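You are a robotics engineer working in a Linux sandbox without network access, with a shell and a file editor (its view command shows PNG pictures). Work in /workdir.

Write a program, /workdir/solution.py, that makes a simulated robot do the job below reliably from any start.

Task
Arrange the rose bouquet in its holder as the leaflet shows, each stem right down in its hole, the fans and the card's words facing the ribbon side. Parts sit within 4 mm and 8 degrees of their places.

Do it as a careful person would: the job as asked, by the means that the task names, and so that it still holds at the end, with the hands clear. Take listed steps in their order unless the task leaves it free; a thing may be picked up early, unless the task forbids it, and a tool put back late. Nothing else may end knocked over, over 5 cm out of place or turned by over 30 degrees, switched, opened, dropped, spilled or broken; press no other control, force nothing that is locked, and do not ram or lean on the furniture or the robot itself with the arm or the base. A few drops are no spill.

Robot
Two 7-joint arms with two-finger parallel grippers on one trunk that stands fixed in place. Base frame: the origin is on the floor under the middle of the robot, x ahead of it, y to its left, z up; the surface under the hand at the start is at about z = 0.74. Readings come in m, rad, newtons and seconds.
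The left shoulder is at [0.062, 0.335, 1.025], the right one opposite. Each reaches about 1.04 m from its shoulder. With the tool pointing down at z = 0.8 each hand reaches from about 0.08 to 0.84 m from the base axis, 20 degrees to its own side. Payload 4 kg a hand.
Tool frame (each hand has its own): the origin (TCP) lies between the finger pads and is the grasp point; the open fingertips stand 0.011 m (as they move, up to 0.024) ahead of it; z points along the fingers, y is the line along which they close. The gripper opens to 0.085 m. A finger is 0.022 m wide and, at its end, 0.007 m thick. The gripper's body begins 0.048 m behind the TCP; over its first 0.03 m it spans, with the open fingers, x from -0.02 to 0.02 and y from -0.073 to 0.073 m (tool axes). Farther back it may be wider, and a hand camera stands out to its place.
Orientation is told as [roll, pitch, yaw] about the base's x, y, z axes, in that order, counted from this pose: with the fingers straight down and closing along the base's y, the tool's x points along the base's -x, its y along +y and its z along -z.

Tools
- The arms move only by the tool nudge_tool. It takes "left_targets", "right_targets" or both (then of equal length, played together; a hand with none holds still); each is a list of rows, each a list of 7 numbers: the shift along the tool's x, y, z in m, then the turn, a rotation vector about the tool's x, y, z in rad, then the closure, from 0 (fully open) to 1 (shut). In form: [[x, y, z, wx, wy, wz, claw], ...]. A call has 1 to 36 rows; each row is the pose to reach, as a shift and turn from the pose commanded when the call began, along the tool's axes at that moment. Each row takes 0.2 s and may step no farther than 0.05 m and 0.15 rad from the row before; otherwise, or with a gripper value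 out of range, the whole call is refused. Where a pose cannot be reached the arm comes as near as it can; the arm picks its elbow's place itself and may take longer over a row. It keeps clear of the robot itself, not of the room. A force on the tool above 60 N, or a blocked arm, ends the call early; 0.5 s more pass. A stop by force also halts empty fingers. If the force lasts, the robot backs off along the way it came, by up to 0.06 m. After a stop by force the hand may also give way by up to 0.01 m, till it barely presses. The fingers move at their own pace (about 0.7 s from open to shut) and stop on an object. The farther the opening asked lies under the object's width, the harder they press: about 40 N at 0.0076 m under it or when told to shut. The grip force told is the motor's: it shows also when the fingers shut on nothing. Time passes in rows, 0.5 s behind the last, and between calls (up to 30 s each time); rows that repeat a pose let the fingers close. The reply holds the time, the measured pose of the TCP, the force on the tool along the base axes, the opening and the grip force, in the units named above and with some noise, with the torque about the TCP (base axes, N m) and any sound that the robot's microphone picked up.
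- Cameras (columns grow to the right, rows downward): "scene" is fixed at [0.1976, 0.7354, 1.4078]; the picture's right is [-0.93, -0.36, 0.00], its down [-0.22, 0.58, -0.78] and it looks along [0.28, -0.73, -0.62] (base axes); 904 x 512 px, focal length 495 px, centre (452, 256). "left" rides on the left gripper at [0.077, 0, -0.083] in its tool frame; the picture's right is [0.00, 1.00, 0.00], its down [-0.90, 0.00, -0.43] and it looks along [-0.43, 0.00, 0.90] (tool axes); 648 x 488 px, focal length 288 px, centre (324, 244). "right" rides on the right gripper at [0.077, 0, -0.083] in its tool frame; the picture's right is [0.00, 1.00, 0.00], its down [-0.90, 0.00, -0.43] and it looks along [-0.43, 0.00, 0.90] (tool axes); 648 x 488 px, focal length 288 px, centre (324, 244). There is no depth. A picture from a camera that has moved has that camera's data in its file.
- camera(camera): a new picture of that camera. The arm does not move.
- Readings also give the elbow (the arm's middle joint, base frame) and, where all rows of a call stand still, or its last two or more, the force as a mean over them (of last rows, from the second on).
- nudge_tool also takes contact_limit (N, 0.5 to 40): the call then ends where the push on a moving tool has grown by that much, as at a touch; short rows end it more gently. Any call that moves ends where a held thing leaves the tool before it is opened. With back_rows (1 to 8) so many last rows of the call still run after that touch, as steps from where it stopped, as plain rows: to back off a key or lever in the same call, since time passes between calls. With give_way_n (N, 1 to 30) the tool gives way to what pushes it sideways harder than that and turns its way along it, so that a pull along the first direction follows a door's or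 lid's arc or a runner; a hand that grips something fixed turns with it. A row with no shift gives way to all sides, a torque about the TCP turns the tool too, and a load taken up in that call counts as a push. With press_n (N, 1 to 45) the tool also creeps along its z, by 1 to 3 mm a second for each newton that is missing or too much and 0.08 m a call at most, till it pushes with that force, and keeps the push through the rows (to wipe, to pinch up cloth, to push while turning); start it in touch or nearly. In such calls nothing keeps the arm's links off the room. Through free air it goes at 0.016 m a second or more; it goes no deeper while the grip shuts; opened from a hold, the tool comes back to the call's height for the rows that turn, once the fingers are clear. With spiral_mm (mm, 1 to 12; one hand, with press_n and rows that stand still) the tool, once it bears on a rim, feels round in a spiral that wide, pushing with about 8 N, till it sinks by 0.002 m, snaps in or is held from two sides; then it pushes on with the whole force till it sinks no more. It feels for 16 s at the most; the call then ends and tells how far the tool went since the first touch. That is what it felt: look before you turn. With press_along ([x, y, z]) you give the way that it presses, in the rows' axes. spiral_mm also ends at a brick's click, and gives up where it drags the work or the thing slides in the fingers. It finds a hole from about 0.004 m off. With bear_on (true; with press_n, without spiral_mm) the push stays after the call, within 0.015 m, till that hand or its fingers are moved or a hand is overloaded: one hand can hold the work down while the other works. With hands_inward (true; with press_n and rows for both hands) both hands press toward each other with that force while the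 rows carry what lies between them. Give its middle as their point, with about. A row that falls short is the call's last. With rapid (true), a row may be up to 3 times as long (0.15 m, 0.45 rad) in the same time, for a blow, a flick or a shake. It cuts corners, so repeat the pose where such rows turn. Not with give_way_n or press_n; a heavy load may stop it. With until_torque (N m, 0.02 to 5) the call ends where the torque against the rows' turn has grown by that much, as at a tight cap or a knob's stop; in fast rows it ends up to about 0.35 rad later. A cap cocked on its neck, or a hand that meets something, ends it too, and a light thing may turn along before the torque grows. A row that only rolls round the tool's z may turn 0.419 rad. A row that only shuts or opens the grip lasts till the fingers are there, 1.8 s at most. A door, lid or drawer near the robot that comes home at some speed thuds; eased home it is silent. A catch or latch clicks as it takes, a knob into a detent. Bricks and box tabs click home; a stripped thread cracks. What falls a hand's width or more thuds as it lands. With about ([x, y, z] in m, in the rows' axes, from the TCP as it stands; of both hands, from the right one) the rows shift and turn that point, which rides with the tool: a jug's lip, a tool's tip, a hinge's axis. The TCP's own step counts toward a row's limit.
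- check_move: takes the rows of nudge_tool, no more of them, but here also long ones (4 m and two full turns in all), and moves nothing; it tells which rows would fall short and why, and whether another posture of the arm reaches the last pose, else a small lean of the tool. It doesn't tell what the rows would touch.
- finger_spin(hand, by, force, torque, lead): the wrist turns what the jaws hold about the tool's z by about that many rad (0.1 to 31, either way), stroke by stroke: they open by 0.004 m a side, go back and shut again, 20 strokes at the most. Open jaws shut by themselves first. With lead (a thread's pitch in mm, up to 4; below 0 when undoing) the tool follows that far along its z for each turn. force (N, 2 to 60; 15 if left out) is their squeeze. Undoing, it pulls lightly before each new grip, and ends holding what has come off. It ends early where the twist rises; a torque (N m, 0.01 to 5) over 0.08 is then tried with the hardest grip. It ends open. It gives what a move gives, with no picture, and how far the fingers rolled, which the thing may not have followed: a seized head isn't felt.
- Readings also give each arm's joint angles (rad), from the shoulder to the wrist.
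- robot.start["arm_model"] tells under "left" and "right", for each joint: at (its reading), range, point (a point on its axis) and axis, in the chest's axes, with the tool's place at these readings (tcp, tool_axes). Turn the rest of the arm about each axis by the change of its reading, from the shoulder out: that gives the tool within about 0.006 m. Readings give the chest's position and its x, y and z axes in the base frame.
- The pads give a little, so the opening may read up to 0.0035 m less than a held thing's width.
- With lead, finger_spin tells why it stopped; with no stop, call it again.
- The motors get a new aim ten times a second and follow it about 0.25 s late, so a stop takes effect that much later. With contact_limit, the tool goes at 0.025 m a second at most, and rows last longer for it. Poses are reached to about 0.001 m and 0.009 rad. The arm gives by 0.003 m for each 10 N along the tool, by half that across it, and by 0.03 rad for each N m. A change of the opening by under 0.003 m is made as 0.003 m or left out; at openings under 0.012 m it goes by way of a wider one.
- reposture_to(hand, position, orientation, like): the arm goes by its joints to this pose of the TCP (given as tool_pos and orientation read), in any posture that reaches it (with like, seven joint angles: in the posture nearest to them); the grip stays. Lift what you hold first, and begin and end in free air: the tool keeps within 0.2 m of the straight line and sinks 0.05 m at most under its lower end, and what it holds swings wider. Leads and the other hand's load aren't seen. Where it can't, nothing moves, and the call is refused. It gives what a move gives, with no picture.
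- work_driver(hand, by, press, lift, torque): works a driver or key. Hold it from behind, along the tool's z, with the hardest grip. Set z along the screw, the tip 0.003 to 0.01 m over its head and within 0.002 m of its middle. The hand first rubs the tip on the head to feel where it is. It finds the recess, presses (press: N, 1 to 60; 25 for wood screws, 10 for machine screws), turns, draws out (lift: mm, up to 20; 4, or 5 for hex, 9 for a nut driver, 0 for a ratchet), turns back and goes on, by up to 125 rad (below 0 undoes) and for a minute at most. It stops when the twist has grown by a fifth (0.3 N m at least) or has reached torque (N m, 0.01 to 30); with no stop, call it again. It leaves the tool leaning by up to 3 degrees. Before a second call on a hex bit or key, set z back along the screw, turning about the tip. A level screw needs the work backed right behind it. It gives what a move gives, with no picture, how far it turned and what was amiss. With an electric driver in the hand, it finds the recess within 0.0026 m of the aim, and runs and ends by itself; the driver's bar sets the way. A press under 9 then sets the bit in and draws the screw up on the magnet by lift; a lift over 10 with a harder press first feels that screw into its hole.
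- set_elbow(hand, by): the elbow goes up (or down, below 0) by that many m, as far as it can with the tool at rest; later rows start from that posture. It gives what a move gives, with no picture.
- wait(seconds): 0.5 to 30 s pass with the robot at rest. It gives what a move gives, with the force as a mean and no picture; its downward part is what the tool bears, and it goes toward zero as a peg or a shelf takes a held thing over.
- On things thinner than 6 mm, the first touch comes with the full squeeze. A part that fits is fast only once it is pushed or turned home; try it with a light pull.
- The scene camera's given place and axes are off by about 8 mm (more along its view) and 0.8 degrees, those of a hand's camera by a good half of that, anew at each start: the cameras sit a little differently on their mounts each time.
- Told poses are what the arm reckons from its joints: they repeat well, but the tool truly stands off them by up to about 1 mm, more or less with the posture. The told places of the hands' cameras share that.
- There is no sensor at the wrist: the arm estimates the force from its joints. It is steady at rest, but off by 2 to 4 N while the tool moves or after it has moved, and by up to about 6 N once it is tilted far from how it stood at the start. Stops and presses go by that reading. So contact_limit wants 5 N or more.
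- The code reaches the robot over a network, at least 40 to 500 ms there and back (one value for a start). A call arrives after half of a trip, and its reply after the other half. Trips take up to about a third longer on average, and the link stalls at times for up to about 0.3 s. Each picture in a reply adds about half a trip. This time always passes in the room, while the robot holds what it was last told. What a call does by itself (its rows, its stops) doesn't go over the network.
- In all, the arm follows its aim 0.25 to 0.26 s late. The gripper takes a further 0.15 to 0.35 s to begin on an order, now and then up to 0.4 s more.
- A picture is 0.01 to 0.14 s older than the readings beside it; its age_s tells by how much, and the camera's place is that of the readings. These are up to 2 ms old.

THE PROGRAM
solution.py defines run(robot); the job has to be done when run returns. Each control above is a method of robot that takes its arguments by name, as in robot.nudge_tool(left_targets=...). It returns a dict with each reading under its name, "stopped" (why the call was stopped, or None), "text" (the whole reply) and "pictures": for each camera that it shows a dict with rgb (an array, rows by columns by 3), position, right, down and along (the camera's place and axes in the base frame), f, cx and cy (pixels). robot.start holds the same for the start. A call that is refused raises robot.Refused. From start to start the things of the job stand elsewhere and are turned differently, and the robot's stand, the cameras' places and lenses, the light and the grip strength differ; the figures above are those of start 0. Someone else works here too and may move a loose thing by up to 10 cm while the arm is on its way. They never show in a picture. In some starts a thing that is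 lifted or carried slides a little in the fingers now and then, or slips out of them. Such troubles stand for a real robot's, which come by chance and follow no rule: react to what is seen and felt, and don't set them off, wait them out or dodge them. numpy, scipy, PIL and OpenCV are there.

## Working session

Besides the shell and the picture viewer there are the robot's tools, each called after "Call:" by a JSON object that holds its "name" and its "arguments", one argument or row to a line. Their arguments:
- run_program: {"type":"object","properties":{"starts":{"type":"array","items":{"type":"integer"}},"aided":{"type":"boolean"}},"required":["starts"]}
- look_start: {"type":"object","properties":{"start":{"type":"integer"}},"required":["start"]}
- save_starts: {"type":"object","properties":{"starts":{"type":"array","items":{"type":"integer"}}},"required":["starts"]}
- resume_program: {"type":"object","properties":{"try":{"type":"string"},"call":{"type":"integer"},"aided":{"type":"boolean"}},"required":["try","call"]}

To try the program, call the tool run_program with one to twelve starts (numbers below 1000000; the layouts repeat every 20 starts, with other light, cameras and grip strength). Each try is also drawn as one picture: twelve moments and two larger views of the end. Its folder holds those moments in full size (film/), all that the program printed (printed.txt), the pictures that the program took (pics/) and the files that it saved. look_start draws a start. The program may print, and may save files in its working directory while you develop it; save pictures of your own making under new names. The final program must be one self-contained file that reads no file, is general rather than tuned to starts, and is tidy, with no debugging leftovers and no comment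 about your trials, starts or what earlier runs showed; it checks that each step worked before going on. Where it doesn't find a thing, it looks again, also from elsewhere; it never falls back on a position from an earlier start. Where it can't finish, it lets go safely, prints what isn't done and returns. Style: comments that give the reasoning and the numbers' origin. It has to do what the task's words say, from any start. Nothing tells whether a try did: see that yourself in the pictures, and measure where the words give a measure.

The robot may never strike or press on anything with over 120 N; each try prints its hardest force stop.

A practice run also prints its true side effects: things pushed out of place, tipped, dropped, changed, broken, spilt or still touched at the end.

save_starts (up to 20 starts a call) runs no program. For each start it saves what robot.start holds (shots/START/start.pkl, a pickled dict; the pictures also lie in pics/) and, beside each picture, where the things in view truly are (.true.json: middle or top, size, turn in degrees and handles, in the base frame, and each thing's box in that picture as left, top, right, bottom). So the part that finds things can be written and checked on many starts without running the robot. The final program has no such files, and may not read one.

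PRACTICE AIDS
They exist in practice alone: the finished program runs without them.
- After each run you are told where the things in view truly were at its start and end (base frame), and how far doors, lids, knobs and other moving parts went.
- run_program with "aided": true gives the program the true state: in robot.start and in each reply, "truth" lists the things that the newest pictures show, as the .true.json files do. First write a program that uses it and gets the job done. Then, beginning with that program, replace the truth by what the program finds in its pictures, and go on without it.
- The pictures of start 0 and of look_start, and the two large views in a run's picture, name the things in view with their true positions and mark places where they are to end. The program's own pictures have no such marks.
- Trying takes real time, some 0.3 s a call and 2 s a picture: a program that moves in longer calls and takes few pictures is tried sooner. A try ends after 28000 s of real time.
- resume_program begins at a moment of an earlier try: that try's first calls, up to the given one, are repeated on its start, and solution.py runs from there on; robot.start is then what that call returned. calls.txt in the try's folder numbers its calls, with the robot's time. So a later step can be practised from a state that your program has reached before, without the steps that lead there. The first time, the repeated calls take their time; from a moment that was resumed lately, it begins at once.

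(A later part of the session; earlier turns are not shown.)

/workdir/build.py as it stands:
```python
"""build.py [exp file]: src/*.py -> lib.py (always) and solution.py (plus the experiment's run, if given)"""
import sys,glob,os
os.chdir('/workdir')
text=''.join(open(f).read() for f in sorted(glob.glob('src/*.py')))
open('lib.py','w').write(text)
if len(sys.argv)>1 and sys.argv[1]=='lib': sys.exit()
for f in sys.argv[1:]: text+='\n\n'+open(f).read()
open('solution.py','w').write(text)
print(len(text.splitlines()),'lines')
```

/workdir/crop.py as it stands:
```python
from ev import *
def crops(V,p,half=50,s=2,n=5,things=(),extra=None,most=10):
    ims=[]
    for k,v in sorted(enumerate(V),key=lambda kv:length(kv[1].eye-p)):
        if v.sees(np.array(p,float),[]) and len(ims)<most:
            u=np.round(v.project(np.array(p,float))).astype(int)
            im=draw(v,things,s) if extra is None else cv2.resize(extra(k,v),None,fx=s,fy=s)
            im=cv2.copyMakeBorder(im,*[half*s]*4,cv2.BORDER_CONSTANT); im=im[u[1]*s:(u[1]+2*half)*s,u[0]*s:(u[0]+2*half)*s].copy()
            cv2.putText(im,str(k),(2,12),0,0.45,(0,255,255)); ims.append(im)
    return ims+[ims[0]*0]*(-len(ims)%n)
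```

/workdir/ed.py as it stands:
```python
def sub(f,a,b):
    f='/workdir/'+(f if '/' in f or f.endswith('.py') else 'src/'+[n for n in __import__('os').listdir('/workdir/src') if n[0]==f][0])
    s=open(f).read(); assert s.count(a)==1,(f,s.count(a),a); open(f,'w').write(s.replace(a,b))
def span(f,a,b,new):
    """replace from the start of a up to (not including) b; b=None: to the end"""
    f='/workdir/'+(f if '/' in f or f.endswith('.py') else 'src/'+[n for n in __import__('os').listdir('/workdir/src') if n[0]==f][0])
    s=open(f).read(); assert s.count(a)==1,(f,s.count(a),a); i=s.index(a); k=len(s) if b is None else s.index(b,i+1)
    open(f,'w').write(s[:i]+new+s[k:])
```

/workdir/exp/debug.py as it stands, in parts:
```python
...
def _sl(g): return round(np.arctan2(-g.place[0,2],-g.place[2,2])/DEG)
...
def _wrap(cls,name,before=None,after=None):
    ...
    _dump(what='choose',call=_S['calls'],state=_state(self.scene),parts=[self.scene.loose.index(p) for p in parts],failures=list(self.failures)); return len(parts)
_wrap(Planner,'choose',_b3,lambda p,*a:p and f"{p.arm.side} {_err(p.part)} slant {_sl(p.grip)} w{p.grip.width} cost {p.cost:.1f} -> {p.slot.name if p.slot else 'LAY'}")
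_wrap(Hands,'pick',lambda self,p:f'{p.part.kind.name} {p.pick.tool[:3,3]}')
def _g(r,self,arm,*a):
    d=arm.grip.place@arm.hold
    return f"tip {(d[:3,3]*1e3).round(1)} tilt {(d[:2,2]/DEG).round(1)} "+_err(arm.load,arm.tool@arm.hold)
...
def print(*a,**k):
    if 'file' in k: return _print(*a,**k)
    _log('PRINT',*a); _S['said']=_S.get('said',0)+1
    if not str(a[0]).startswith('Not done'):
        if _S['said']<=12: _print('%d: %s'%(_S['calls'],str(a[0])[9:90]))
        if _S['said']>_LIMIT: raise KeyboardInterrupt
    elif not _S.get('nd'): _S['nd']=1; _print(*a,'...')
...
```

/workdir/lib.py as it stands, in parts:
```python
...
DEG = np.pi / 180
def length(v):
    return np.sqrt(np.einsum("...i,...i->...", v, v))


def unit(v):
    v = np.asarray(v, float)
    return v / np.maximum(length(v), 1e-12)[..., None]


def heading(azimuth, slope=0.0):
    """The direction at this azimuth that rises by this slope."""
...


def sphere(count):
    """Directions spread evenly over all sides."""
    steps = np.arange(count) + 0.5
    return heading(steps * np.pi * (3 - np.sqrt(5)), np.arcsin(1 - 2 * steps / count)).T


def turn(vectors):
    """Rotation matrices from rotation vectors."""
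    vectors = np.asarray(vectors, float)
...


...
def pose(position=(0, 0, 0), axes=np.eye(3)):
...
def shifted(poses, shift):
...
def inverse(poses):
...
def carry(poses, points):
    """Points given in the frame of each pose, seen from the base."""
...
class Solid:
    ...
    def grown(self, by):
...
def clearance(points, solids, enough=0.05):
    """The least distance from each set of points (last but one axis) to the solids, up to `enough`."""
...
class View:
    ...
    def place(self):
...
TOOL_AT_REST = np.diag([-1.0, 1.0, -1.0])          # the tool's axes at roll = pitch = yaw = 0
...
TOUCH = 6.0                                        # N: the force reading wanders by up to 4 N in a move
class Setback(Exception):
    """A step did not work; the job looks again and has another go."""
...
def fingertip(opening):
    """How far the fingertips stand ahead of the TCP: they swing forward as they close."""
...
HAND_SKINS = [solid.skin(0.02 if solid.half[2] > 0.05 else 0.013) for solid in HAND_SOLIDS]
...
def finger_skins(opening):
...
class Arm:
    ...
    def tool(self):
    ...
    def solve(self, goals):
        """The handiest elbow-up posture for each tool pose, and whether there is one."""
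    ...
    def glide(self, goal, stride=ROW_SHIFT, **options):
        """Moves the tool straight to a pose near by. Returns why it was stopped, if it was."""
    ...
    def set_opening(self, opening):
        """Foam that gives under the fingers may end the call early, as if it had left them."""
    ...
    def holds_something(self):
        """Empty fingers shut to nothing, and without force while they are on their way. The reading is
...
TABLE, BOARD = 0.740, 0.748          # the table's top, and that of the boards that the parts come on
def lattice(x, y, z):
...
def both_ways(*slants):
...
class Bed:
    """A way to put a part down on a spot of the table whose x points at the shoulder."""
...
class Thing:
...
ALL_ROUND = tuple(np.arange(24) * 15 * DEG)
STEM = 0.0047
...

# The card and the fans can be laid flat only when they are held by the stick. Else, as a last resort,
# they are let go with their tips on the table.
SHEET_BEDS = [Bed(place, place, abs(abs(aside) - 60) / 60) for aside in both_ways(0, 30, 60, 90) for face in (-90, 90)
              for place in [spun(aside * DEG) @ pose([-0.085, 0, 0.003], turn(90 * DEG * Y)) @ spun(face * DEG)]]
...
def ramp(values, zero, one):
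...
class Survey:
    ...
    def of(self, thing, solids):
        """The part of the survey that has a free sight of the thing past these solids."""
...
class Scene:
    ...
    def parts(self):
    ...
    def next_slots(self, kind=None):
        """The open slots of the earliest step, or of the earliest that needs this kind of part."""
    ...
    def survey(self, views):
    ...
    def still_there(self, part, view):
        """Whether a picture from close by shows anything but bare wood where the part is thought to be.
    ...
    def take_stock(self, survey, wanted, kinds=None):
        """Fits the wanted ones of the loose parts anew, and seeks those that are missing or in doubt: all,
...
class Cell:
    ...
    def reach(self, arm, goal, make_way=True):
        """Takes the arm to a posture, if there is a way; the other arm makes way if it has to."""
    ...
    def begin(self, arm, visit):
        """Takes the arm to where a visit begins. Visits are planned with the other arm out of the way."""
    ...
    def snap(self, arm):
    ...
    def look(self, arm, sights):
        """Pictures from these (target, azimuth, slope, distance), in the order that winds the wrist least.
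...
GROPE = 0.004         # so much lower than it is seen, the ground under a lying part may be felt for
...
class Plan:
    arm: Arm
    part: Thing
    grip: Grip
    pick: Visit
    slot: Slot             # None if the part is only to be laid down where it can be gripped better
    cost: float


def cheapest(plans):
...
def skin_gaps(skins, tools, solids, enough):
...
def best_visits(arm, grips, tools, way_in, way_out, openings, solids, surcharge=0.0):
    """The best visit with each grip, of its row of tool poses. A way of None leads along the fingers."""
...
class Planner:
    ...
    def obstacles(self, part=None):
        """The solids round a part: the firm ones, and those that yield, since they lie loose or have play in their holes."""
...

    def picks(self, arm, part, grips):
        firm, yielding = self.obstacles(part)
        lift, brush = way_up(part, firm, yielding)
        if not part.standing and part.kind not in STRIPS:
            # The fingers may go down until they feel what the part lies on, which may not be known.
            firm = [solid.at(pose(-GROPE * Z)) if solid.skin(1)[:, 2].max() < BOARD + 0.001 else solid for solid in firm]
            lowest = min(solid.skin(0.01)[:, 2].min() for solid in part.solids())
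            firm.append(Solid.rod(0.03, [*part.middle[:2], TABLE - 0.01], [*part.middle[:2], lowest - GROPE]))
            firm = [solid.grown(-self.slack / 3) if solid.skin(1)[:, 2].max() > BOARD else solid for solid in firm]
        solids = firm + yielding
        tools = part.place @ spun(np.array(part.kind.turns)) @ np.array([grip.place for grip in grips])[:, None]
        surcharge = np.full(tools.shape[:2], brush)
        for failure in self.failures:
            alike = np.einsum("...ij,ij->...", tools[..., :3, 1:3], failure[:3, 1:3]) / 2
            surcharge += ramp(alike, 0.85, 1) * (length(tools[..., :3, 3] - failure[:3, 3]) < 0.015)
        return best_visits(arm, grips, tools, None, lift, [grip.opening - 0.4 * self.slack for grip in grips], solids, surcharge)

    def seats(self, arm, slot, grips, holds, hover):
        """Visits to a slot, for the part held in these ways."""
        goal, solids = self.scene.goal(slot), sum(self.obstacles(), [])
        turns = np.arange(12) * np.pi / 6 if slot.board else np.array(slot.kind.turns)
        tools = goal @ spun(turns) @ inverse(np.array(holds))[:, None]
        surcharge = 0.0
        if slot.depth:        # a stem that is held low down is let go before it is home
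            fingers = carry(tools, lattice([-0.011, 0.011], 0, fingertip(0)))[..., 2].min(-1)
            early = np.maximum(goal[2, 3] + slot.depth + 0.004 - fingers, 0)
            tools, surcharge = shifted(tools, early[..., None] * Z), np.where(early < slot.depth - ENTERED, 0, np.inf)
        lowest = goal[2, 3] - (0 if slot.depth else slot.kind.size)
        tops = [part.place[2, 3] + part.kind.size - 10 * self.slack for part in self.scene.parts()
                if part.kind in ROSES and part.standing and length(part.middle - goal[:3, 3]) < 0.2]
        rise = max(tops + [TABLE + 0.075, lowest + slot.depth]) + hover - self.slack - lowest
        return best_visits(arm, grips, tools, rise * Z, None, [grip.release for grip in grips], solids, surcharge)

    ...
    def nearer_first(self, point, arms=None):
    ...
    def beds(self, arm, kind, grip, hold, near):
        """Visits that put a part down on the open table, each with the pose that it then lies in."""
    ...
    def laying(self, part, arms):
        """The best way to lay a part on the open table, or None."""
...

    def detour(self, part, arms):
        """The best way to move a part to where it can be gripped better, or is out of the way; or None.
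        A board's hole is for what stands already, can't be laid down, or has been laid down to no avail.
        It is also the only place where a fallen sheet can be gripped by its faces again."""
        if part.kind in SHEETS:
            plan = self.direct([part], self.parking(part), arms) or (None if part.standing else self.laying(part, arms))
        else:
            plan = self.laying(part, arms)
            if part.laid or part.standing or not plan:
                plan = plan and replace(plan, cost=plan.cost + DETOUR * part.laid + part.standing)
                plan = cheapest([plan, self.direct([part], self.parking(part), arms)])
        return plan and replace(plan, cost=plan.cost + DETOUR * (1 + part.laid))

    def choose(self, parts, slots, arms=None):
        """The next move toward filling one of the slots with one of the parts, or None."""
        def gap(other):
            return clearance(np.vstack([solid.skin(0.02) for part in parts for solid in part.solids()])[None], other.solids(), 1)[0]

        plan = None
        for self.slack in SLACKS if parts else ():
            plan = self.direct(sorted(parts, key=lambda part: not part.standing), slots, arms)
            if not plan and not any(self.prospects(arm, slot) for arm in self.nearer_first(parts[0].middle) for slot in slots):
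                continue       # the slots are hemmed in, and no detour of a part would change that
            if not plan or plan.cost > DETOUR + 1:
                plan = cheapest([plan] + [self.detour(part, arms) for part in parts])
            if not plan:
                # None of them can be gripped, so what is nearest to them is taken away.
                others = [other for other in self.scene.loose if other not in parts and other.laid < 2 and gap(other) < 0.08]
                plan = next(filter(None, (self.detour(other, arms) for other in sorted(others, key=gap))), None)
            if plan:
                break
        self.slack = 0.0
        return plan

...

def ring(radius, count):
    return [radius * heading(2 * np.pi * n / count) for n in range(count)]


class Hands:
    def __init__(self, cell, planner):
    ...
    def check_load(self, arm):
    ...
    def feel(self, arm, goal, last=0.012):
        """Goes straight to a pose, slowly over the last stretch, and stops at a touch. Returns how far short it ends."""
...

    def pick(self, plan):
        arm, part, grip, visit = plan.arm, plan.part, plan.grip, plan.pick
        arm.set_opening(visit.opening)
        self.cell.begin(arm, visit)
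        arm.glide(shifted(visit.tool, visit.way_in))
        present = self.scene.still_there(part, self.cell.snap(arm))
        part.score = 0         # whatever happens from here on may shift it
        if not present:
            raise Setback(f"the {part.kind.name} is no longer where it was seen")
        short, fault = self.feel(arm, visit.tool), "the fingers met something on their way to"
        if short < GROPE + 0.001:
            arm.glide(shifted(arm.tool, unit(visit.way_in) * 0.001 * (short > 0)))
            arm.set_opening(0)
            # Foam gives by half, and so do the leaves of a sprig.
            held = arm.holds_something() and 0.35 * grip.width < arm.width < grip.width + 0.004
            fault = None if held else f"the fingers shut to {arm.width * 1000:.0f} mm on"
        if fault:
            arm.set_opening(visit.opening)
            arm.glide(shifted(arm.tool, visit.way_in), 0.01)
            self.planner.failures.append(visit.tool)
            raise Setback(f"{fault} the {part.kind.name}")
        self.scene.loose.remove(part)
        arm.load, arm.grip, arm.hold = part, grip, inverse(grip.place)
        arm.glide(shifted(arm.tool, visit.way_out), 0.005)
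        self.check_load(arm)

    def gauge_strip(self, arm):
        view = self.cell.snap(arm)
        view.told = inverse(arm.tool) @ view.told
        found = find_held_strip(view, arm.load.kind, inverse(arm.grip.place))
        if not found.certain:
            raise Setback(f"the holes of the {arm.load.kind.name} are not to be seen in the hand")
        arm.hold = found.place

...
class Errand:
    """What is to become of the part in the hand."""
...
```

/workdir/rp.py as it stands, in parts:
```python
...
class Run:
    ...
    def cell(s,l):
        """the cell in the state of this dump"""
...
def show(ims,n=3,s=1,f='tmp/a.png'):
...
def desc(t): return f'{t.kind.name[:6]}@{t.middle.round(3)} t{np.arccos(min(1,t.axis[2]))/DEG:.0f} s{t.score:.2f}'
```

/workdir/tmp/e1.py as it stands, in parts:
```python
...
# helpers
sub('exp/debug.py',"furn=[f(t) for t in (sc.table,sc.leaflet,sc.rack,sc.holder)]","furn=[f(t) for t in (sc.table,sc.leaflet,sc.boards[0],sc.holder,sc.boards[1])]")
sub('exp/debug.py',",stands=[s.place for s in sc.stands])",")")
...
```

```bash
cd /workdir && cat > tmp/e3.py <<'EOF'
import sys; sys.path.insert(0,'/workdir')
from ed import *
sub('i','''def ring(radius, count):
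    return [radius * heading(2 * np.pi * n / count) for n in range(count)]


''','')
sub('a','''def sphere(count):''','''def ring(radius, count):
    return [radius * heading(2 * np.pi * n / count) for n in range(count)]


def sphere(count):''')
sub('h','''    grip: Grip
    pick: Visit
''','''    grip: Grip             # None if the part is only to be dragged, along the way out
    pick: Visit
''')
sub('h','''    def detour(self, part, arms):''','''    def dragging(self, part, arms):
        """The best way to drag a fallen sheet with shut fingers until its stick lies in the open, or None."""
        table, skin = self.scene.table, np.vstack([solid.skin(0.01) for solid in part.solids()])
        solids, things = self.scene.solids(part), self.scene.solids(part, table) + table.solids()[1:]
        shifts = np.vstack([ring(size, 16) for size in (0.04, 0.08, 0.13, 0.19)])
        gaps = clearance(skin + shifts[:, None, None] * np.linspace(0, 1, 12)[:, None, None], things, 0)
        sticks = shifts + np.r_[carry(part.place, 0.04 * Z)[:2], TABLE]
        from_edge = carry(inverse(table.place), skin + shifts[:, None])[..., 0].min(1)
        costs = (6 * length(shifts) + 300 * (gaps[:, :1] - gaps).max(1) + 5 * ramp(from_edge, 0.06, 0)
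                 + 3 * ramp(clearance(sticks[:, None] + 0.004 * Z, things), 0.05, 0.01)       # room for the fingers
                 + 2 * ramp(clearance(sticks[:, None] + 0.12 * Z, things, 0.15), 0.15, 0.07))     # and for the hand
        # It is pressed where it lies on something, and rather on its sheet than on its stick.
        spots = carry(part.place, np.outer(np.linspace(0.02, part.kind.size - 0.02, 6), Z))
        axes = turn(np.outer(ALL_ROUND[::2], Z))[:, None] @ turn(np.outer(both_ways(0, 25, 45), DEG * Y)) @ TOOL_AT_REST
        ends = carry(pose(axes=axes), lattice([-0.011, 0.011], 0, fingertip(0))).reshape(-1, 2, 3)
        lowest = np.where(ends[:, :1, 2] < ends[:, 1:, 2], ends[:, 0], ends[:, 1])
        tools = pose(spots[:, None] + 0.005 * Z - lowest, axes.reshape(-1, 3, 3)).reshape(1, -1, 4, 4)
        surcharge = np.repeat(100 * clearance(spots[:, None], solids) + 10 * length(spots - part.middle), len(lowest)) + self.regret(tools)
        plans = []
        for arm in self.nearer_first(part.middle, arms):
            own = costs + 8 * np.abs(length((sticks - arm.shoulder)[:, :2]) - 0.47)
            for number in np.argsort(own)[:5]:
                visit = best_visits(arm, [0], tools, 0.05 * Z, shifts[number], [0], solids, surcharge).get(0)
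                plans.append(visit and Plan(arm, part, None, visit, None, own[number] + visit.cost))
        return cheapest(plans)

    def detour(self, part, arms):''')
sub('h','''(None if part.standing else self.laying(part, arms))
''','''(None if part.standing else self.laying(part, arms))
            if not part.standing and (not plan or sum(length(tool[:3, 3] - part.middle) < 0.15 for tool in self.failures) > 1):
                plan = self.dragging(part, arms) or plan
''')
span('h','''        surcharge = np.full(tools.shape[:2], brush)''','''    def seats(''','''        openings = [grip.opening - 0.4 * self.slack for grip in grips]
        return best_visits(arm, grips, tools, None, lift, openings, solids, brush + self.regret(tools))

''')
sub('h','''    def picks(self, arm, part, grips):''','''    def regret(self, tools):
        """A cost for tool poses that are like one that has failed."""
        return sum(ramp(np.einsum("...ij,ij->...", tools[..., :3, 1:3], failure[:3, 1:3]) / 2, 0.85, 1)
                   * (length(tools[..., :3, 3] - failure[:3, 3]) < 0.015) for failure in self.failures)

    def picks(self, arm, part, grips):''')
span('i','''    def pick(self, plan):''','''    def gauge_strip(''','''    def approach(self, plan):
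        """Brings the fingers to where their way in begins, and makes sure that the part is still there."""
        arm, part, visit = plan.arm, plan.part, plan.pick
        arm.set_opening(visit.opening)
        self.cell.begin(arm, visit)
        arm.glide(shifted(visit.tool, visit.way_in))
        present = self.scene.still_there(part, self.cell.snap(arm))
        part.score = 0         # whatever happens from here on may shift it
        if not present:
            raise Setback(f"the {part.kind.name} is no longer where it was seen")

    def pick(self, plan):
        arm, part, grip, visit = plan.arm, plan.part, plan.grip, plan.pick
        self.approach(plan)
        self.planner.failures.append(visit.tool)       # until the part is up
        short, fault = self.feel(arm, visit.tool), "the fingers met something on their way to"
        if short < GROPE + 0.001:
            arm.glide(shifted(arm.tool, unit(visit.way_in) * 0.001 * (short > 0)))
            arm.set_opening(0)
            # Foam gives by half, and so do the leaves of a sprig.
            held = arm.holds_something() and 0.35 * grip.width < arm.width < grip.width + 0.004
            fault = None if held else f"the fingers shut to {arm.width * 1000:.0f} mm on"
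        if fault:
            arm.set_opening(visit.opening)
            arm.glide(shifted(arm.tool, visit.way_in), 0.01)
            raise Setback(f"{fault} the {part.kind.name}")
        self.scene.loose.remove(part)
        arm.load, arm.grip, arm.hold = part, grip, inverse(grip.place)
        arm.glide(shifted(arm.tool, visit.way_out), 0.005)
        self.check_load(arm)
        self.planner.failures.pop()

    def drag(self, plan):
        """The pads hold on the sheet better than it does on the table. Where it ends is left to the next look."""
        arm, visit = plan.arm, plan.pick
        self.approach(plan)
        self.planner.failures = [visit.tool]
        self.feel(arm, shifted(visit.tool, -0.02 * Z), 0.025)
        arm.glide(shifted(arm.tool, visit.way_out), 0.006, press_n=TOUCH, press_along=(-arm.tool[2, :3]).tolist())
        arm.glide(shifted(arm.tool, visit.way_in), 0.01)
        plan.part.place = shifted(plan.part.place, visit.way_out)

''')
sub('j','''        if plan:
            self.errand = Errand(plan.slot, plan.part.middle)
            self.hands.pick(plan)
''','''        if plan and plan.grip:
            self.errand = Errand(plan.slot, plan.part.middle)
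            self.hands.pick(plan)
        elif plan:
            self.hands.drag(plan)
''')
sub('exp/debug.py','''slant {_sl(p.grip)} w{p.grip.width} cost''','''{'slant %d w%s'%(_sl(p.grip),p.grip.width) if p.grip else 'DRAG %s'%p.pick.way_out} cost''')
sub('exp/debug.py','''def _g(r,self''','''_wrap(Hands,'drag',lambda self,p:f'{p.part.kind.name} {p.pick.tool[:3,3]} {p.pick.tool[:3,2]}')
def _g(r,self''')
EOF
python3 tmp/e3.py && python3 build.py lib && cat > tmp/ch.py <<'EOF'
# ch.py "(('RUN',call),...)": replay choose, after taking stock anew
import sys; sys.path.insert(0,'/workdir')
from crop import *
ims=[]
for name,call in eval(sys.argv[1]):
    r=Run(name); ls=[l for l in r.all('stock') if l['call']<=call][-1]; c=r.cell(ls); V=r.of(ls); sc=c.scene
    sc.take_stock(sc.survey(V),[sc.loose[i] for i in ls['wanted']])
    P=Planner(c); slots=sc.next_slots(); parts=[p for p in sc.loose if p.certain and p.kind is slots[0].kind and not p.standing]
    print(name,call,[desc(p)+str(p.place[:3,3].round(3)) for p in parts])
    for f in (lambda:P.choose(parts,slots),lambda:P.dragging(parts[0],None)):
        t0=time.time(); p=f()
        print('   ',p and (p.arm.side,p.slot and p.slot.name,p.grip and round(np.arctan2(-p.grip.place[0,2]-p.grip.place[1,2],-p.grip.place[2,2])/DEG),p.pick.tool[:3,3].round(3),p.pick.tool[:3,2].round(2),p.pick.way_out.round(3),round(p.cost,1)),'%.1fs'%(time.time()-t0),flush=True)
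    q=parts[0]; ims+=crops(V,carry(q.place,0.07*Z),160,1,4,[q,Thing(q.kind,shifted(q.place,p.pick.way_out))] if p else [q],most=4)
show(ims,4)
EOF
python3 tmp/ch.py "(('026_start135',1888),('026_start131',1593),('026_start131',2739),('026_start134',1349),('026_start130',2092),('026_start133',1607))"
```

```text
026_start135 1888 ['fan@[0.679 0.197 0.747] t94 s0.87[0.697 0.325 0.757]']
    ('left', None, None, array([0.677, 0.222, 0.778]), array([ 0.35, -0.61, -0.71]), array([0.092, 0.092, 0.   ]), np.float64(7.2)) 6.8s
    ('left', None, None, array([0.677, 0.222, 0.778]), array([ 0.35, -0.61, -0.71]), array([0.092, 0.092, 0.   ]), np.float64(4.7)) 4.5s
026_start131 1593 ['card@[ 0.572 -0.133  0.746] t87 s0.93[ 0.577 -0.272  0.739]']
    ('right', None, None, array([ 0.581, -0.138,  0.776]), array([ 0.,  0., -1.]), array([-0.  , -0.19,  0.  ]), np.float64(4.8)) 6.4s
    ('right', None, None, array([ 0.581, -0.138,  0.776]), array([ 0.,  0., -1.]), array([-0.  , -0.19,  0.  ]), np.float64(2.3)) 5.9s
026_start131 2739 ['fan@[0.541 0.206 0.744] t90 s0.92[0.548 0.336 0.743]']
    ('left', None, None, array([0.542, 0.224, 0.776]), array([-0.21, -0.37, -0.91]), array([-0.  , -0.08,  0.  ]), np.float64(5.6)) 7.0s
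    ('left', None, None, array([0.542, 0.224, 0.776]), array([-0.21, -0.37, -0.91]), array([-0.  , -0.08,  0.  ]), np.float64(3.1)) 5.6s
026_start134 1349 ['card@[ 0.35  -0.043  0.745] t93 s0.97[ 0.34  -0.182  0.752]']
    ('left', None, None, array([ 0.349, -0.043,  0.777]), array([ 0.37,  0.21, -0.91]), array([0.  , 0.13, 0.  ]), np.float64(8.6)) 5.6s
    ('left', None, None, array([ 0.349, -0.043,  0.777]), array([ 0.37,  0.21, -0.91]), array([0.  , 0.13, 0.  ]), np.float64(3.6)) 5.0s
026_start130 2092 ['fan@[ 0.459 -0.185  0.766] t107 s0.88[ 0.522 -0.292  0.804]']
    ('right', None, None, array([ 0.471, -0.224,  0.81 ]), array([ 0.,  0., -1.]), array([0.04, 0.  , 0.  ]), np.float64(9.2)) 12.3s
    ('right', None, None, array([ 0.471, -0.224,  0.81 ]), array([ 0.,  0., -1.]), array([0.04, 0.  , 0.  ]), np.float64(6.7)) 7.1s
026_start133 1607 ['fan@[0.414 0.371 0.753] t91 s0.90[0.543 0.384 0.755]']
    ('left', "part in the fans' stand", 68, array([0.503, 0.379, 0.778]), array([ 0.39,  0.06, -0.92]), array([0.  , 0.  , 0.07]), np.float64(6.4)) 2.5s
    ('left', None, None, array([0.401, 0.37 , 0.784]), array([-0.42,  0.  , -0.91]), array([0.  , 0.13, 0.  ]), np.float64(1.8)) 6.8s
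```

View /workdir/tmp/a.png

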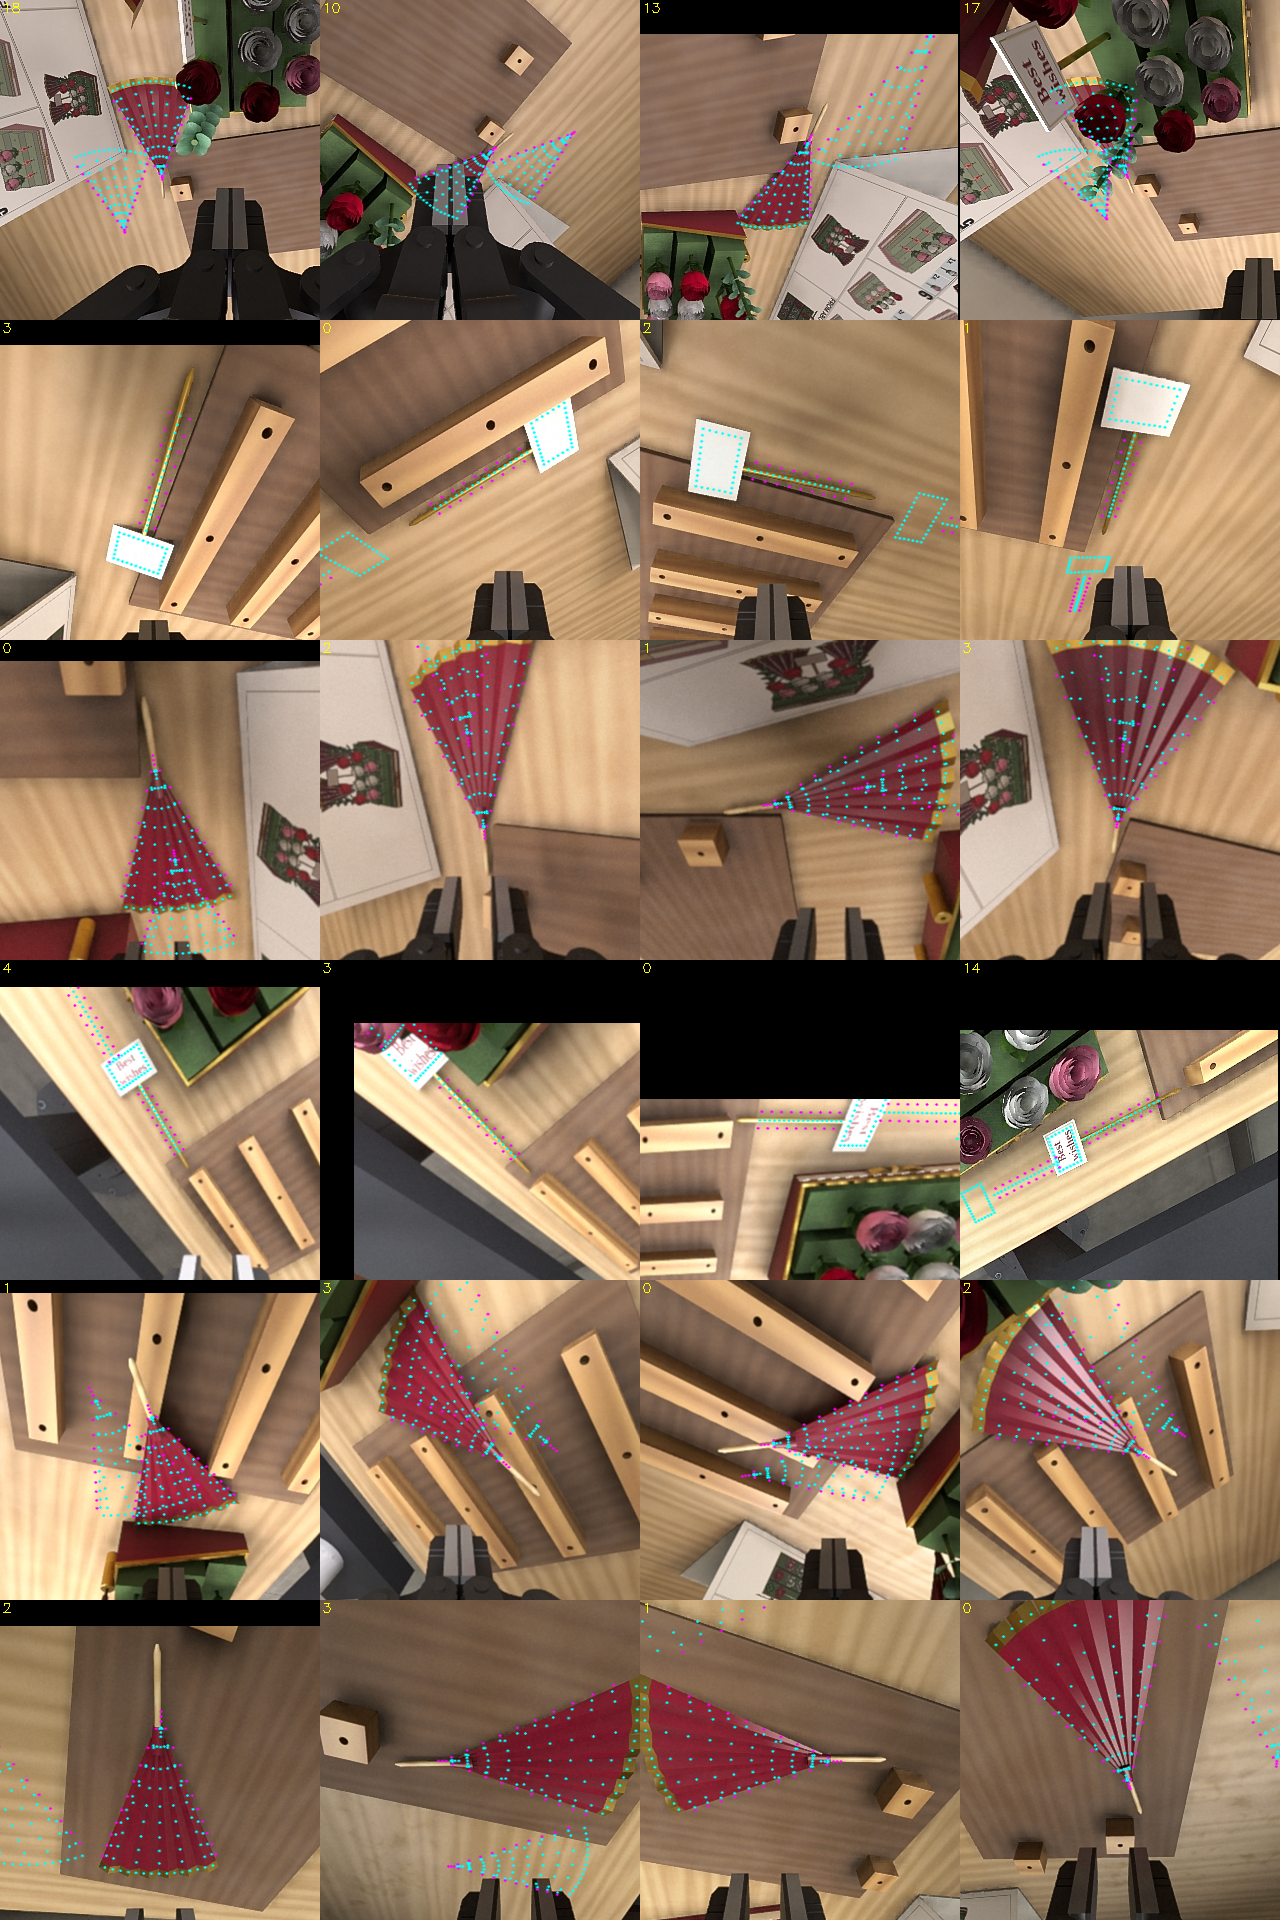

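```bash
cd /workdir && cat > tmp/pk.py <<'EOF'
import sys; sys.path.insert(0,'/workdir')
from crop import *
for name,call in eval(sys.argv[1]):
    r=Run(name); ls=[l for l in r.all('stock') if l['call']<=call][-1]; c=r.cell(ls); V=r.of(ls); sc=c.scene
    sc.take_stock(sc.survey(V),[sc.loose[i] for i in ls['wanted']])
    P=Planner(c); slots=sc.next_slots(); part=[p for p in sc.loose if p.certain and p.kind is slots[0].kind and not p.standing][0]
    print(name,desc(part))
    sl=lambda g:(round(np.arccos(-g.place[2,2])/DEG),round(carry(g.place,fingertip(0)*Z)[2],3),round(g.cost,1))
    for P.slack in (0,0.004):
      for arm in (c.left,c.right):
        pk=P.picks(arm,part,part.kind.grips); print('  ',P.slack,arm.side,[(sl(g),round(v.cost,1)) for g,v in pk.items()][:14])
        for g in sorted(pk,key=lambda g:g.cost+pk[g].cost)[:3]:
            print('      bed',sl(g),[round(v.cost,1) for v,_ in itertools.islice(P.beds(arm,part.kind,g,inverse(g.place),part.middle),3)])
    firm,_=P.obstacles(part)
    for g in part.kind.grips:
        if g.width==STEM:
            t=part.place@g.place
            if t[2,2]<-0.15: print('   ',sl(g),'tz',t[:3,2].round(2),'fing',(skin_gaps(finger_skins(g.opening),t[None],firm,0.05)*1e3).round(1),'hand',(skin_gaps(HAND_SKINS,t[None],firm+_,0.05)*1e3).round(1),[a.solve(t[None])[1][0] for a in (c.left,c.right)])
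EOF
python3 tmp/pk.py "(('026_start134',1349),('026_start130',2092))" | sed 's/np.float64//g; s/np.True_/T/g; s/np.False_/F/g'
```

```text
026_start134 card@[ 0.35  -0.043  0.745] t93 s0.97
   0 left []
   0 right []
   0.004 left []
   0.004 right []
    (110, (0.06), 0.0) tz [ 0.04  0.29 -0.96] fing [-11.] hand [36.2] [T, T]
    (110, (0.06), 0.6) tz [ 0.04  0.29 -0.96] fing [-11.] hand [38.2] [T, T]
    (110, (0.06), 1.2) tz [ 0.04  0.29 -0.96] fing [-10.9] hand [40.2] [T, T]
    (85, (0.039), 0.0) tz [ 0.01 -0.14 -0.99] fing [-6.6] hand [30.9] [T, T]
    (85, (0.039), 0.6) tz [ 0.01 -0.14 -0.99] fing [-6.4] hand [32.3] [T, T]
    (85, (0.039), 1.2) tz [ 0.01 -0.14 -0.99] fing [-6.4] hand [33.8] [T, T]
    (68, (0.04), 0.0) tz [-0.01 -0.42 -0.91] fing [-8.8] hand [13.9] [T, T]
    (68, (0.04), 0.6) tz [-0.01 -0.42 -0.91] fing [-8.8] hand [15.9] [T, T]
    (68, (0.04), 1.2) tz [-0.01 -0.42 -0.91] fing [-8.5] hand [17.8] [T, T]
    (60, (0.04), 0.0) tz [-0.02 -0.54 -0.84] fing [-9.9] hand [7.8] [T, T]
    (60, (0.04), 0.6) tz [-0.02 -0.54 -0.84] fing [-9.9] hand [9.8] [T, T]
    (60, (0.04), 1.2) tz [-0.02 -0.54 -0.84] fing [-9.6] hand [11.8] [T, T]
    (50, (0.042), 0.0) tz [-0.03 -0.68 -0.73] fing [-11.4] hand [-1.] [T, T]
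    (50, (0.042), 0.6) tz [-0.03 -0.68 -0.73] fing [-11.1] hand [1.] [T, T]
    (50, (0.042), 1.2) tz [-0.03 -0.68 -0.73] fing [-11.1] hand [3.] [T, T]
    (50, (0.042), 0.0) tz [-0.03 -0.68 -0.73] fing [-11.4] hand [-1.] [T, T]
    (50, (0.042), 0.6) tz [-0.03 -0.68 -0.73] fing [-11.1] hand [1.] [T, T]
    (50, (0.042), 1.2) tz [-0.03 -0.68 -0.73] fing [-11.1] hand [3.] [T, T]
    (60, (0.04), 0.0) tz [-0.02 -0.54 -0.84] fing [-9.9] hand [7.8] [T, T]
    (60, (0.04), 0.6) tz [-0.02 -0.54 -0.84] fing [-9.9] hand [9.8] [T, T]
    (60, (0.04), 1.2) tz [-0.02 -0.54 -0.84] fing [-9.6] hand [11.] [T, T]
    (68, (0.04), 0.0) tz [-0.01 -0.42 -0.91] fing [-8.8] hand [13.2] [T, T]
    (68, (0.04), 0.6) tz [-0.01 -0.42 -0.91] fing [-8.8] hand [13.8] [T, T]
    (68, (0.04), 1.2) tz [-0.01 -0.42 -0.91] fing [-8.5] hand [14.5] [T, T]
    (85, (0.039), 0.0) tz [ 0.01 -0.14 -0.99] fing [-6.6] hand [30.9] [T, T]
    (85, (0.039), 0.6) tz [ 0.01 -0.14 -0.99] fing [-6.4] hand [32.3] [T, T]
    (85, (0.039), 1.2) tz [ 0.01 -0.14 -0.99] fing [-6.4] hand [33.8] [T, T]
    (110, (0.06), 0.0) tz [ 0.04  0.29 -0.96] fing [-11.] hand [36.2] [T, T]
    (110, (0.06), 0.6) tz [ 0.04  0.29 -0.96] fing [-11.] hand [38.2] [T, T]
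    (110, (0.06), 1.2) tz [ 0.04  0.29 -0.96] fing [-10.9] hand [40.2] [T, T]
    (130, (0.108), 0.0) tz [ 0.06  0.6  -0.8 ] fing [-3.1] hand [-0.7] [T, T]
    (130, (0.108), 0.6) tz [ 0.06  0.6  -0.8 ] fing [-3.4] hand [1.3] [T, T]
    (130, (0.108), 1.2) tz [ 0.06  0.6  -0.8 ] fing [-4.] hand [3.3] [T, T]
    (110, (0.11), 0.0) tz [ 0.04  0.29 -0.96] fing [-3.4] hand [21.2] [T, T]
    (110, (0.11), 0.6) tz [ 0.04  0.29 -0.96] fing [-3.4] hand [23.] [T, T]
    (110, (0.11), 1.2) tz [ 0.04  0.29 -0.96] fing [-4.] hand [23.5] [T, T]
    (85, (0.089), 0.0) tz [ 0.01 -0.14 -0.99] fing [-4.] hand [5.7] [T, T]
    (85, (0.089), 0.6) tz [ 0.01 -0.14 -0.99] fing [-4.] hand [5.6] [T, T]
    (85, (0.089), 1.2) tz [ 0.01 -0.14 -0.99] fing [-4.] hand [5.6] [T, T]
    (68, (0.09), 0.0) tz [-0.01 -0.42 -0.91] fing [-3.8] hand [-7.] [T, T]
    (68, (0.09), 0.6) tz [-0.01 -0.42 -0.91] fing [-4.] hand [-8.8] [T, T]
    (68, (0.09), 1.2) tz [-0.01 -0.42 -0.91] fing [-4.] hand [-10.8] [T, T]
    (50, (0.092), 0.0) tz [-0.03 -0.68 -0.73] fing [-3.1] hand [-8.5] [T, T]
    (50, (0.092), 0.6) tz [-0.03 -0.68 -0.73] fing [-3.5] hand [-10.5] [T, T]
    (50, (0.092), 1.2) tz [-0.03 -0.68 -0.73] fing [-4.] hand [-10.6] [T, T]
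    (50, (0.092), 0.0) tz [-0.03 -0.68 -0.73] fing [-3.1] hand [-8.5] [T, T]
    (50, (0.092), 0.6) tz [-0.03 -0.68 -0.73] fing [-3.5] hand [-10.5] [T, T]
    (50, (0.092), 1.2) tz [-0.03 -0.68 -0.73] fing [-4.] hand [-10.6] [T, T]
    (68, (0.09), 0.0) tz [-0.01 -0.42 -0.91] fing [-3.8] hand [-7.] [T, T]
    (68, (0.09), 0.6) tz [-0.01 -0.42 -0.91] fing [-4.] hand [-8.8] [T, T]
    (68, (0.09), 1.2) tz [-0.01 -0.42 -0.91] fing [-4.] hand [-10.8] [T, T]
    (85, (0.089), 0.0) tz [ 0.01 -0.14 -0.99] fing [-4.] hand [5.7] [T, T]
    (85, (0.089), 0.6) tz [ 0.01 -0.14 -0.99] fing [-4.] hand [5.6] [T, T]
    (85, (0.089), 1.2) tz [ 0.01 -0.14 -0.99] fing [-4.] hand [5.6] [T, T]
    (110, (0.11), 0.0) tz [ 0.04  0.29 -0.96] fing [-3.4] hand [21.2] [T, T]
    (110, (0.11), 0.6) tz [ 0.04  0.29 -0.96] fing [-3.4] hand [23.] [T, T]
    (110, (0.11), 1.2) tz [ 0.04  0.29 -0.96] fing [-4.] hand [23.5] [T, T]
    (130, (0.108), 0.0) tz [ 0.06  0.6  -0.8 ] fing [-3.1] hand [21.1] [T, T]
    (130, (0.108), 0.6) tz [ 0.06  0.6  -0.8 ] fing [-3.4] hand [23.1] [T, T]
    (130, (0.108), 1.2) tz [ 0.06  0.6  -0.8 ] fing [-4.] hand [25.1] [T, T]
026_start130 fan@[ 0.459 -0.185  0.766] t107 s0.88
   0 left []
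   0 right [((85, (0.03), 0.0), (0.5)), ((85, (0.03), 0.6), (0.5)), ((85, (0.03), 1.2), (0.5)), ((68, (0.031), 0.0), (1.4)), ((68, (0.031), 0.6), (1.4)), ((68, (0.031), 1.2), (1.4)), ((85, (0.03), 0.0), (0.5)), ((85, (0.03), 0.6), (0.5)), ((85, (0.03), 1.2), (0.5)), ((130, (0.026), 0.0), (0.5)), ((130, (0.026), 0.6), (0.5)), ((130, (0.026), 1.2), (0.5)), ((110, (0.028), 0.0), (0.4)), ((110, (0.028), 0.6), (0.4))]
      bed (110, (0.028), 0.0) []
      bed (130, (0.026), 0.0) []
      bed (110, (0.028), 0.0) []
   0.004 left []
   0.004 right [((85, (0.03), 0.0), (0.5)), ((85, (0.03), 0.6), (0.5)), ((85, (0.03), 1.2), (0.5)), ((68, (0.031), 0.0), (0.6)), ((68, (0.031), 0.6), (0.6)), ((68, (0.031), 1.2), (0.7)), ((60, (0.031), 0.0), (1.5)), ((60, (0.031), 0.6), (1.3)), ((60, (0.031), 1.2), (1.0)), ((85, (0.03), 0.0), (0.5)), ((85, (0.03), 0.6), (0.5)), ((85, (0.03), 1.2), (0.5)), ((130, (0.026), 0.0), (0.5)), ((130, (0.026), 0.6), (0.5))]
      bed (110, (0.028), 0.0) []
      bed (130, (0.026), 0.0) []
      bed (110, (0.028), 0.0) []
    (85, (0.03), 0.0) tz [ 0.21 -0.31 -0.93] fing [15.1] hand [50.] [T, T]
    (85, (0.03), 0.6) tz [ 0.21 -0.31 -0.93] fing [17.] hand [50.] [T, T]
    (85, (0.03), 1.2) tz [ 0.21 -0.31 -0.93] fing [18.9] hand [50.] [T, T]
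    (68, (0.031), 0.0) tz [ 0.34 -0.53 -0.78] fing [15.1] hand [23.] [T, T]
    (68, (0.031), 0.6) tz [ 0.34 -0.53 -0.78] fing [17.] hand [22.9] [T, T]
    (68, (0.031), 1.2) tz [ 0.34 -0.53 -0.78] fing [18.9] hand [22.7] [T, T]
    (60, (0.031), 0.0) tz [ 0.39 -0.62 -0.68] fing [15.1] hand [13.2] [T, T]
    (60, (0.031), 0.6) tz [ 0.39 -0.62 -0.68] fing [17.] hand [13.2] [T, T]
    (60, (0.031), 1.2) tz [ 0.39 -0.62 -0.68] fing [18.9] hand [13.2] [T, T]
    (50, (0.033), 0.0) tz [ 0.44 -0.71 -0.54] fing [15.1] hand [-3.4] [T, T]
    (50, (0.033), 0.6) tz [ 0.44 -0.71 -0.54] fing [17.] hand [-4.] [T, T]
    (50, (0.033), 1.2) tz [ 0.44 -0.71 -0.54] fing [18.9] hand [-4.6] [T, T]
    (50, (0.033), 0.0) tz [ 0.44 -0.71 -0.54] fing [15.1] hand [-6.2] [F, T]
    (50, (0.033), 0.6) tz [ 0.44 -0.71 -0.54] fing [17.] hand [-5.2] [F, T]
    (50, (0.033), 1.2) tz [ 0.44 -0.71 -0.54] fing [18.9] hand [-7.1] [F, T]
    (60, (0.031), 0.0) tz [ 0.39 -0.62 -0.68] fing [15.1] hand [-11.1] [T, T]
    (60, (0.031), 0.6) tz [ 0.39 -0.62 -0.68] fing [17.] hand [-11.] [T, T]
    (60, (0.031), 1.2) tz [ 0.39 -0.62 -0.68] fing [18.9] hand [-9.] [T, T]
    (68, (0.031), 0.0) tz [ 0.34 -0.53 -0.78] fing [15.1] hand [7.8] [T, T]
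    (68, (0.031), 0.6) tz [ 0.34 -0.53 -0.78] fing [17.] hand [8.8] [T, T]
    (68, (0.031), 1.2) tz [ 0.34 -0.53 -0.78] fing [18.9] hand [9.3] [T, T]
    (85, (0.03), 0.0) tz [ 0.21 -0.31 -0.93] fing [15.1] hand [23.2] [F, T]
    (85, (0.03), 0.6) tz [ 0.21 -0.31 -0.93] fing [17.] hand [22.9] [F, T]
    (85, (0.03), 1.2) tz [ 0.21 -0.31 -0.93] fing [18.9] hand [22.6] [F, T]
    (130, (0.026), 0.0) tz [-0.18  0.35 -0.92] fing [21.7] hand [50.] [F, T]
    (130, (0.026), 0.6) tz [-0.18  0.35 -0.92] fing [23.6] hand [50.] [F, T]
    (130, (0.026), 1.2) tz [-0.18  0.35 -0.92] fing [25.5] hand [50.] [F, T]
    (110, (0.028), 0.0) tz [-0.    0.06 -1.  ] fing [21.7] hand [50.] [F, T]
    (110, (0.028), 0.6) tz [-0.    0.06 -1.  ] fing [23.6] hand [50.] [F, T]
    (110, (0.028), 1.2) tz [-0.    0.06 -1.  ] fing [25.5] hand [50.] [F, T]
    (110, (0.028), 0.0) tz [-0.    0.06 -1.  ] fing [21.7] hand [50.] [F, T]
    (110, (0.028), 0.6) tz [-0.    0.06 -1.  ] fing [23.6] hand [50.] [F, T]
    (110, (0.028), 1.2) tz [-0.    0.06 -1.  ] fing [25.5] hand [50.] [F, T]
    (130, (0.026), 0.0) tz [-0.18  0.35 -0.92] fing [21.7] hand [50.] [F, T]
    (130, (0.026), 0.6) tz [-0.18  0.35 -0.92] fing [23.6] hand [50.] [F, T]
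    (130, (0.026), 1.2) tz [-0.18  0.35 -0.92] fing [25.5] hand [50.] [F, T]
```

```bash
cd /workdir && cat > tmp/e4.py <<'EOF'
import sys; sys.path.insert(0,'/workdir')
from ed import *
sub('d','''SHEET_BEDS = [Bed(place, place, abs(abs(aside) - 60) / 60)''','''SHEET_BEDS = [Bed(shifted(place, 0.005 * Z), place, abs(abs(aside) - 60) / 60)''')
sub('d','''# The card and the fans can be laid flat only when they are held by the stick. Else, as a last resort,
# they are let go with their tips on the table.''','''# The card and the fans can be laid flat only when they are held by the stick, past which the fingers
# reach. Else, as a last resort, they are let go with their tips on the table.''')
sub('h','''        table, skin = self.scene.table, np.vstack([solid.skin(0.01) for solid in part.solids()])
''','''        table, skin = self.scene.table, np.vstack([solid.grown(-0.004).skin(0.012) for solid in part.solids()])
''')
sub('h','''        gaps = clearance(skin + shifts[:, None, None] * np.linspace(0, 1, 12)[:, None, None], things, 0)
''','''        ways = skin + shifts[:, None, None] * np.linspace(0, 1, 12)[:, None, None]
        gaps = np.array([clearance(ways, [solid], 0.01) for solid in things])      # it is to come no nearer to anything
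''')
sub('h','300 * (gaps[:, :1] - gaps).max(1)','400 * (gaps[..., :1] - gaps).max(2).sum(0)')
EOF
python3 tmp/e4.py && python3 build.py lib && python3 tmp/ch.py "(('026_start135',1888),('026_start131',1593),('026_start131',2739),('026_start130',2092))" | sed 's/np.float64//g; s/array//g'
```

```text
026_start135 1888 ['fan@[0.679 0.197 0.747] t94 s0.87[0.697 0.325 0.757]']
    ('left', None, None, ([0.682, 0.223, 0.778]), ([-0.  , -0.71, -0.71]), ([-0.  , -0.04,  0.  ]), (10.4)) 7.3s
    ('left', None, None, ([0.682, 0.223, 0.778]), ([-0.  , -0.71, -0.71]), ([-0.  , -0.04,  0.  ]), (7.9)) 4.9s
026_start131 1593 ['card@[ 0.572 -0.133  0.746] t87 s0.93[ 0.577 -0.272  0.739]']
    ('right', None, None, ([ 0.581, -0.138,  0.776]), ([ 0.,  0., -1.]), ([-0.  , -0.19,  0.  ]), (4.9)) 6.2s
    ('right', None, None, ([ 0.581, -0.138,  0.776]), ([ 0.,  0., -1.]), ([-0.  , -0.19,  0.  ]), (2.4)) 5.9s
026_start131 2739 ['fan@[0.541 0.206 0.744] t90 s0.92[0.548 0.336 0.743]']
    ('left', None, None, ([0.529, 0.192, 0.774]), ([ 0.,  0., -1.]), ([0.  , 0.04, 0.  ]), (12.1)) 7.6s
    ('left', None, None, ([0.529, 0.192, 0.774]), ([ 0.,  0., -1.]), ([0.  , 0.04, 0.  ]), (9.6)) 5.9s
026_start130 2092 ['fan@[ 0.459 -0.185  0.766] t107 s0.88[ 0.522 -0.292  0.804]']
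    ('right', None, 110, ([ 0.509, -0.27 ,  0.817]), ([-0.  ,  0.06, -1.  ]), ([ 0.051, -0.086,  0.015]), (3.5)) 4.8s
    ('right', None, None, ([ 0.471, -0.224,  0.81 ]), ([ 0.,  0., -1.]), ([-0.037, -0.015,  0.   ]), (13.0)) 7.1s
```

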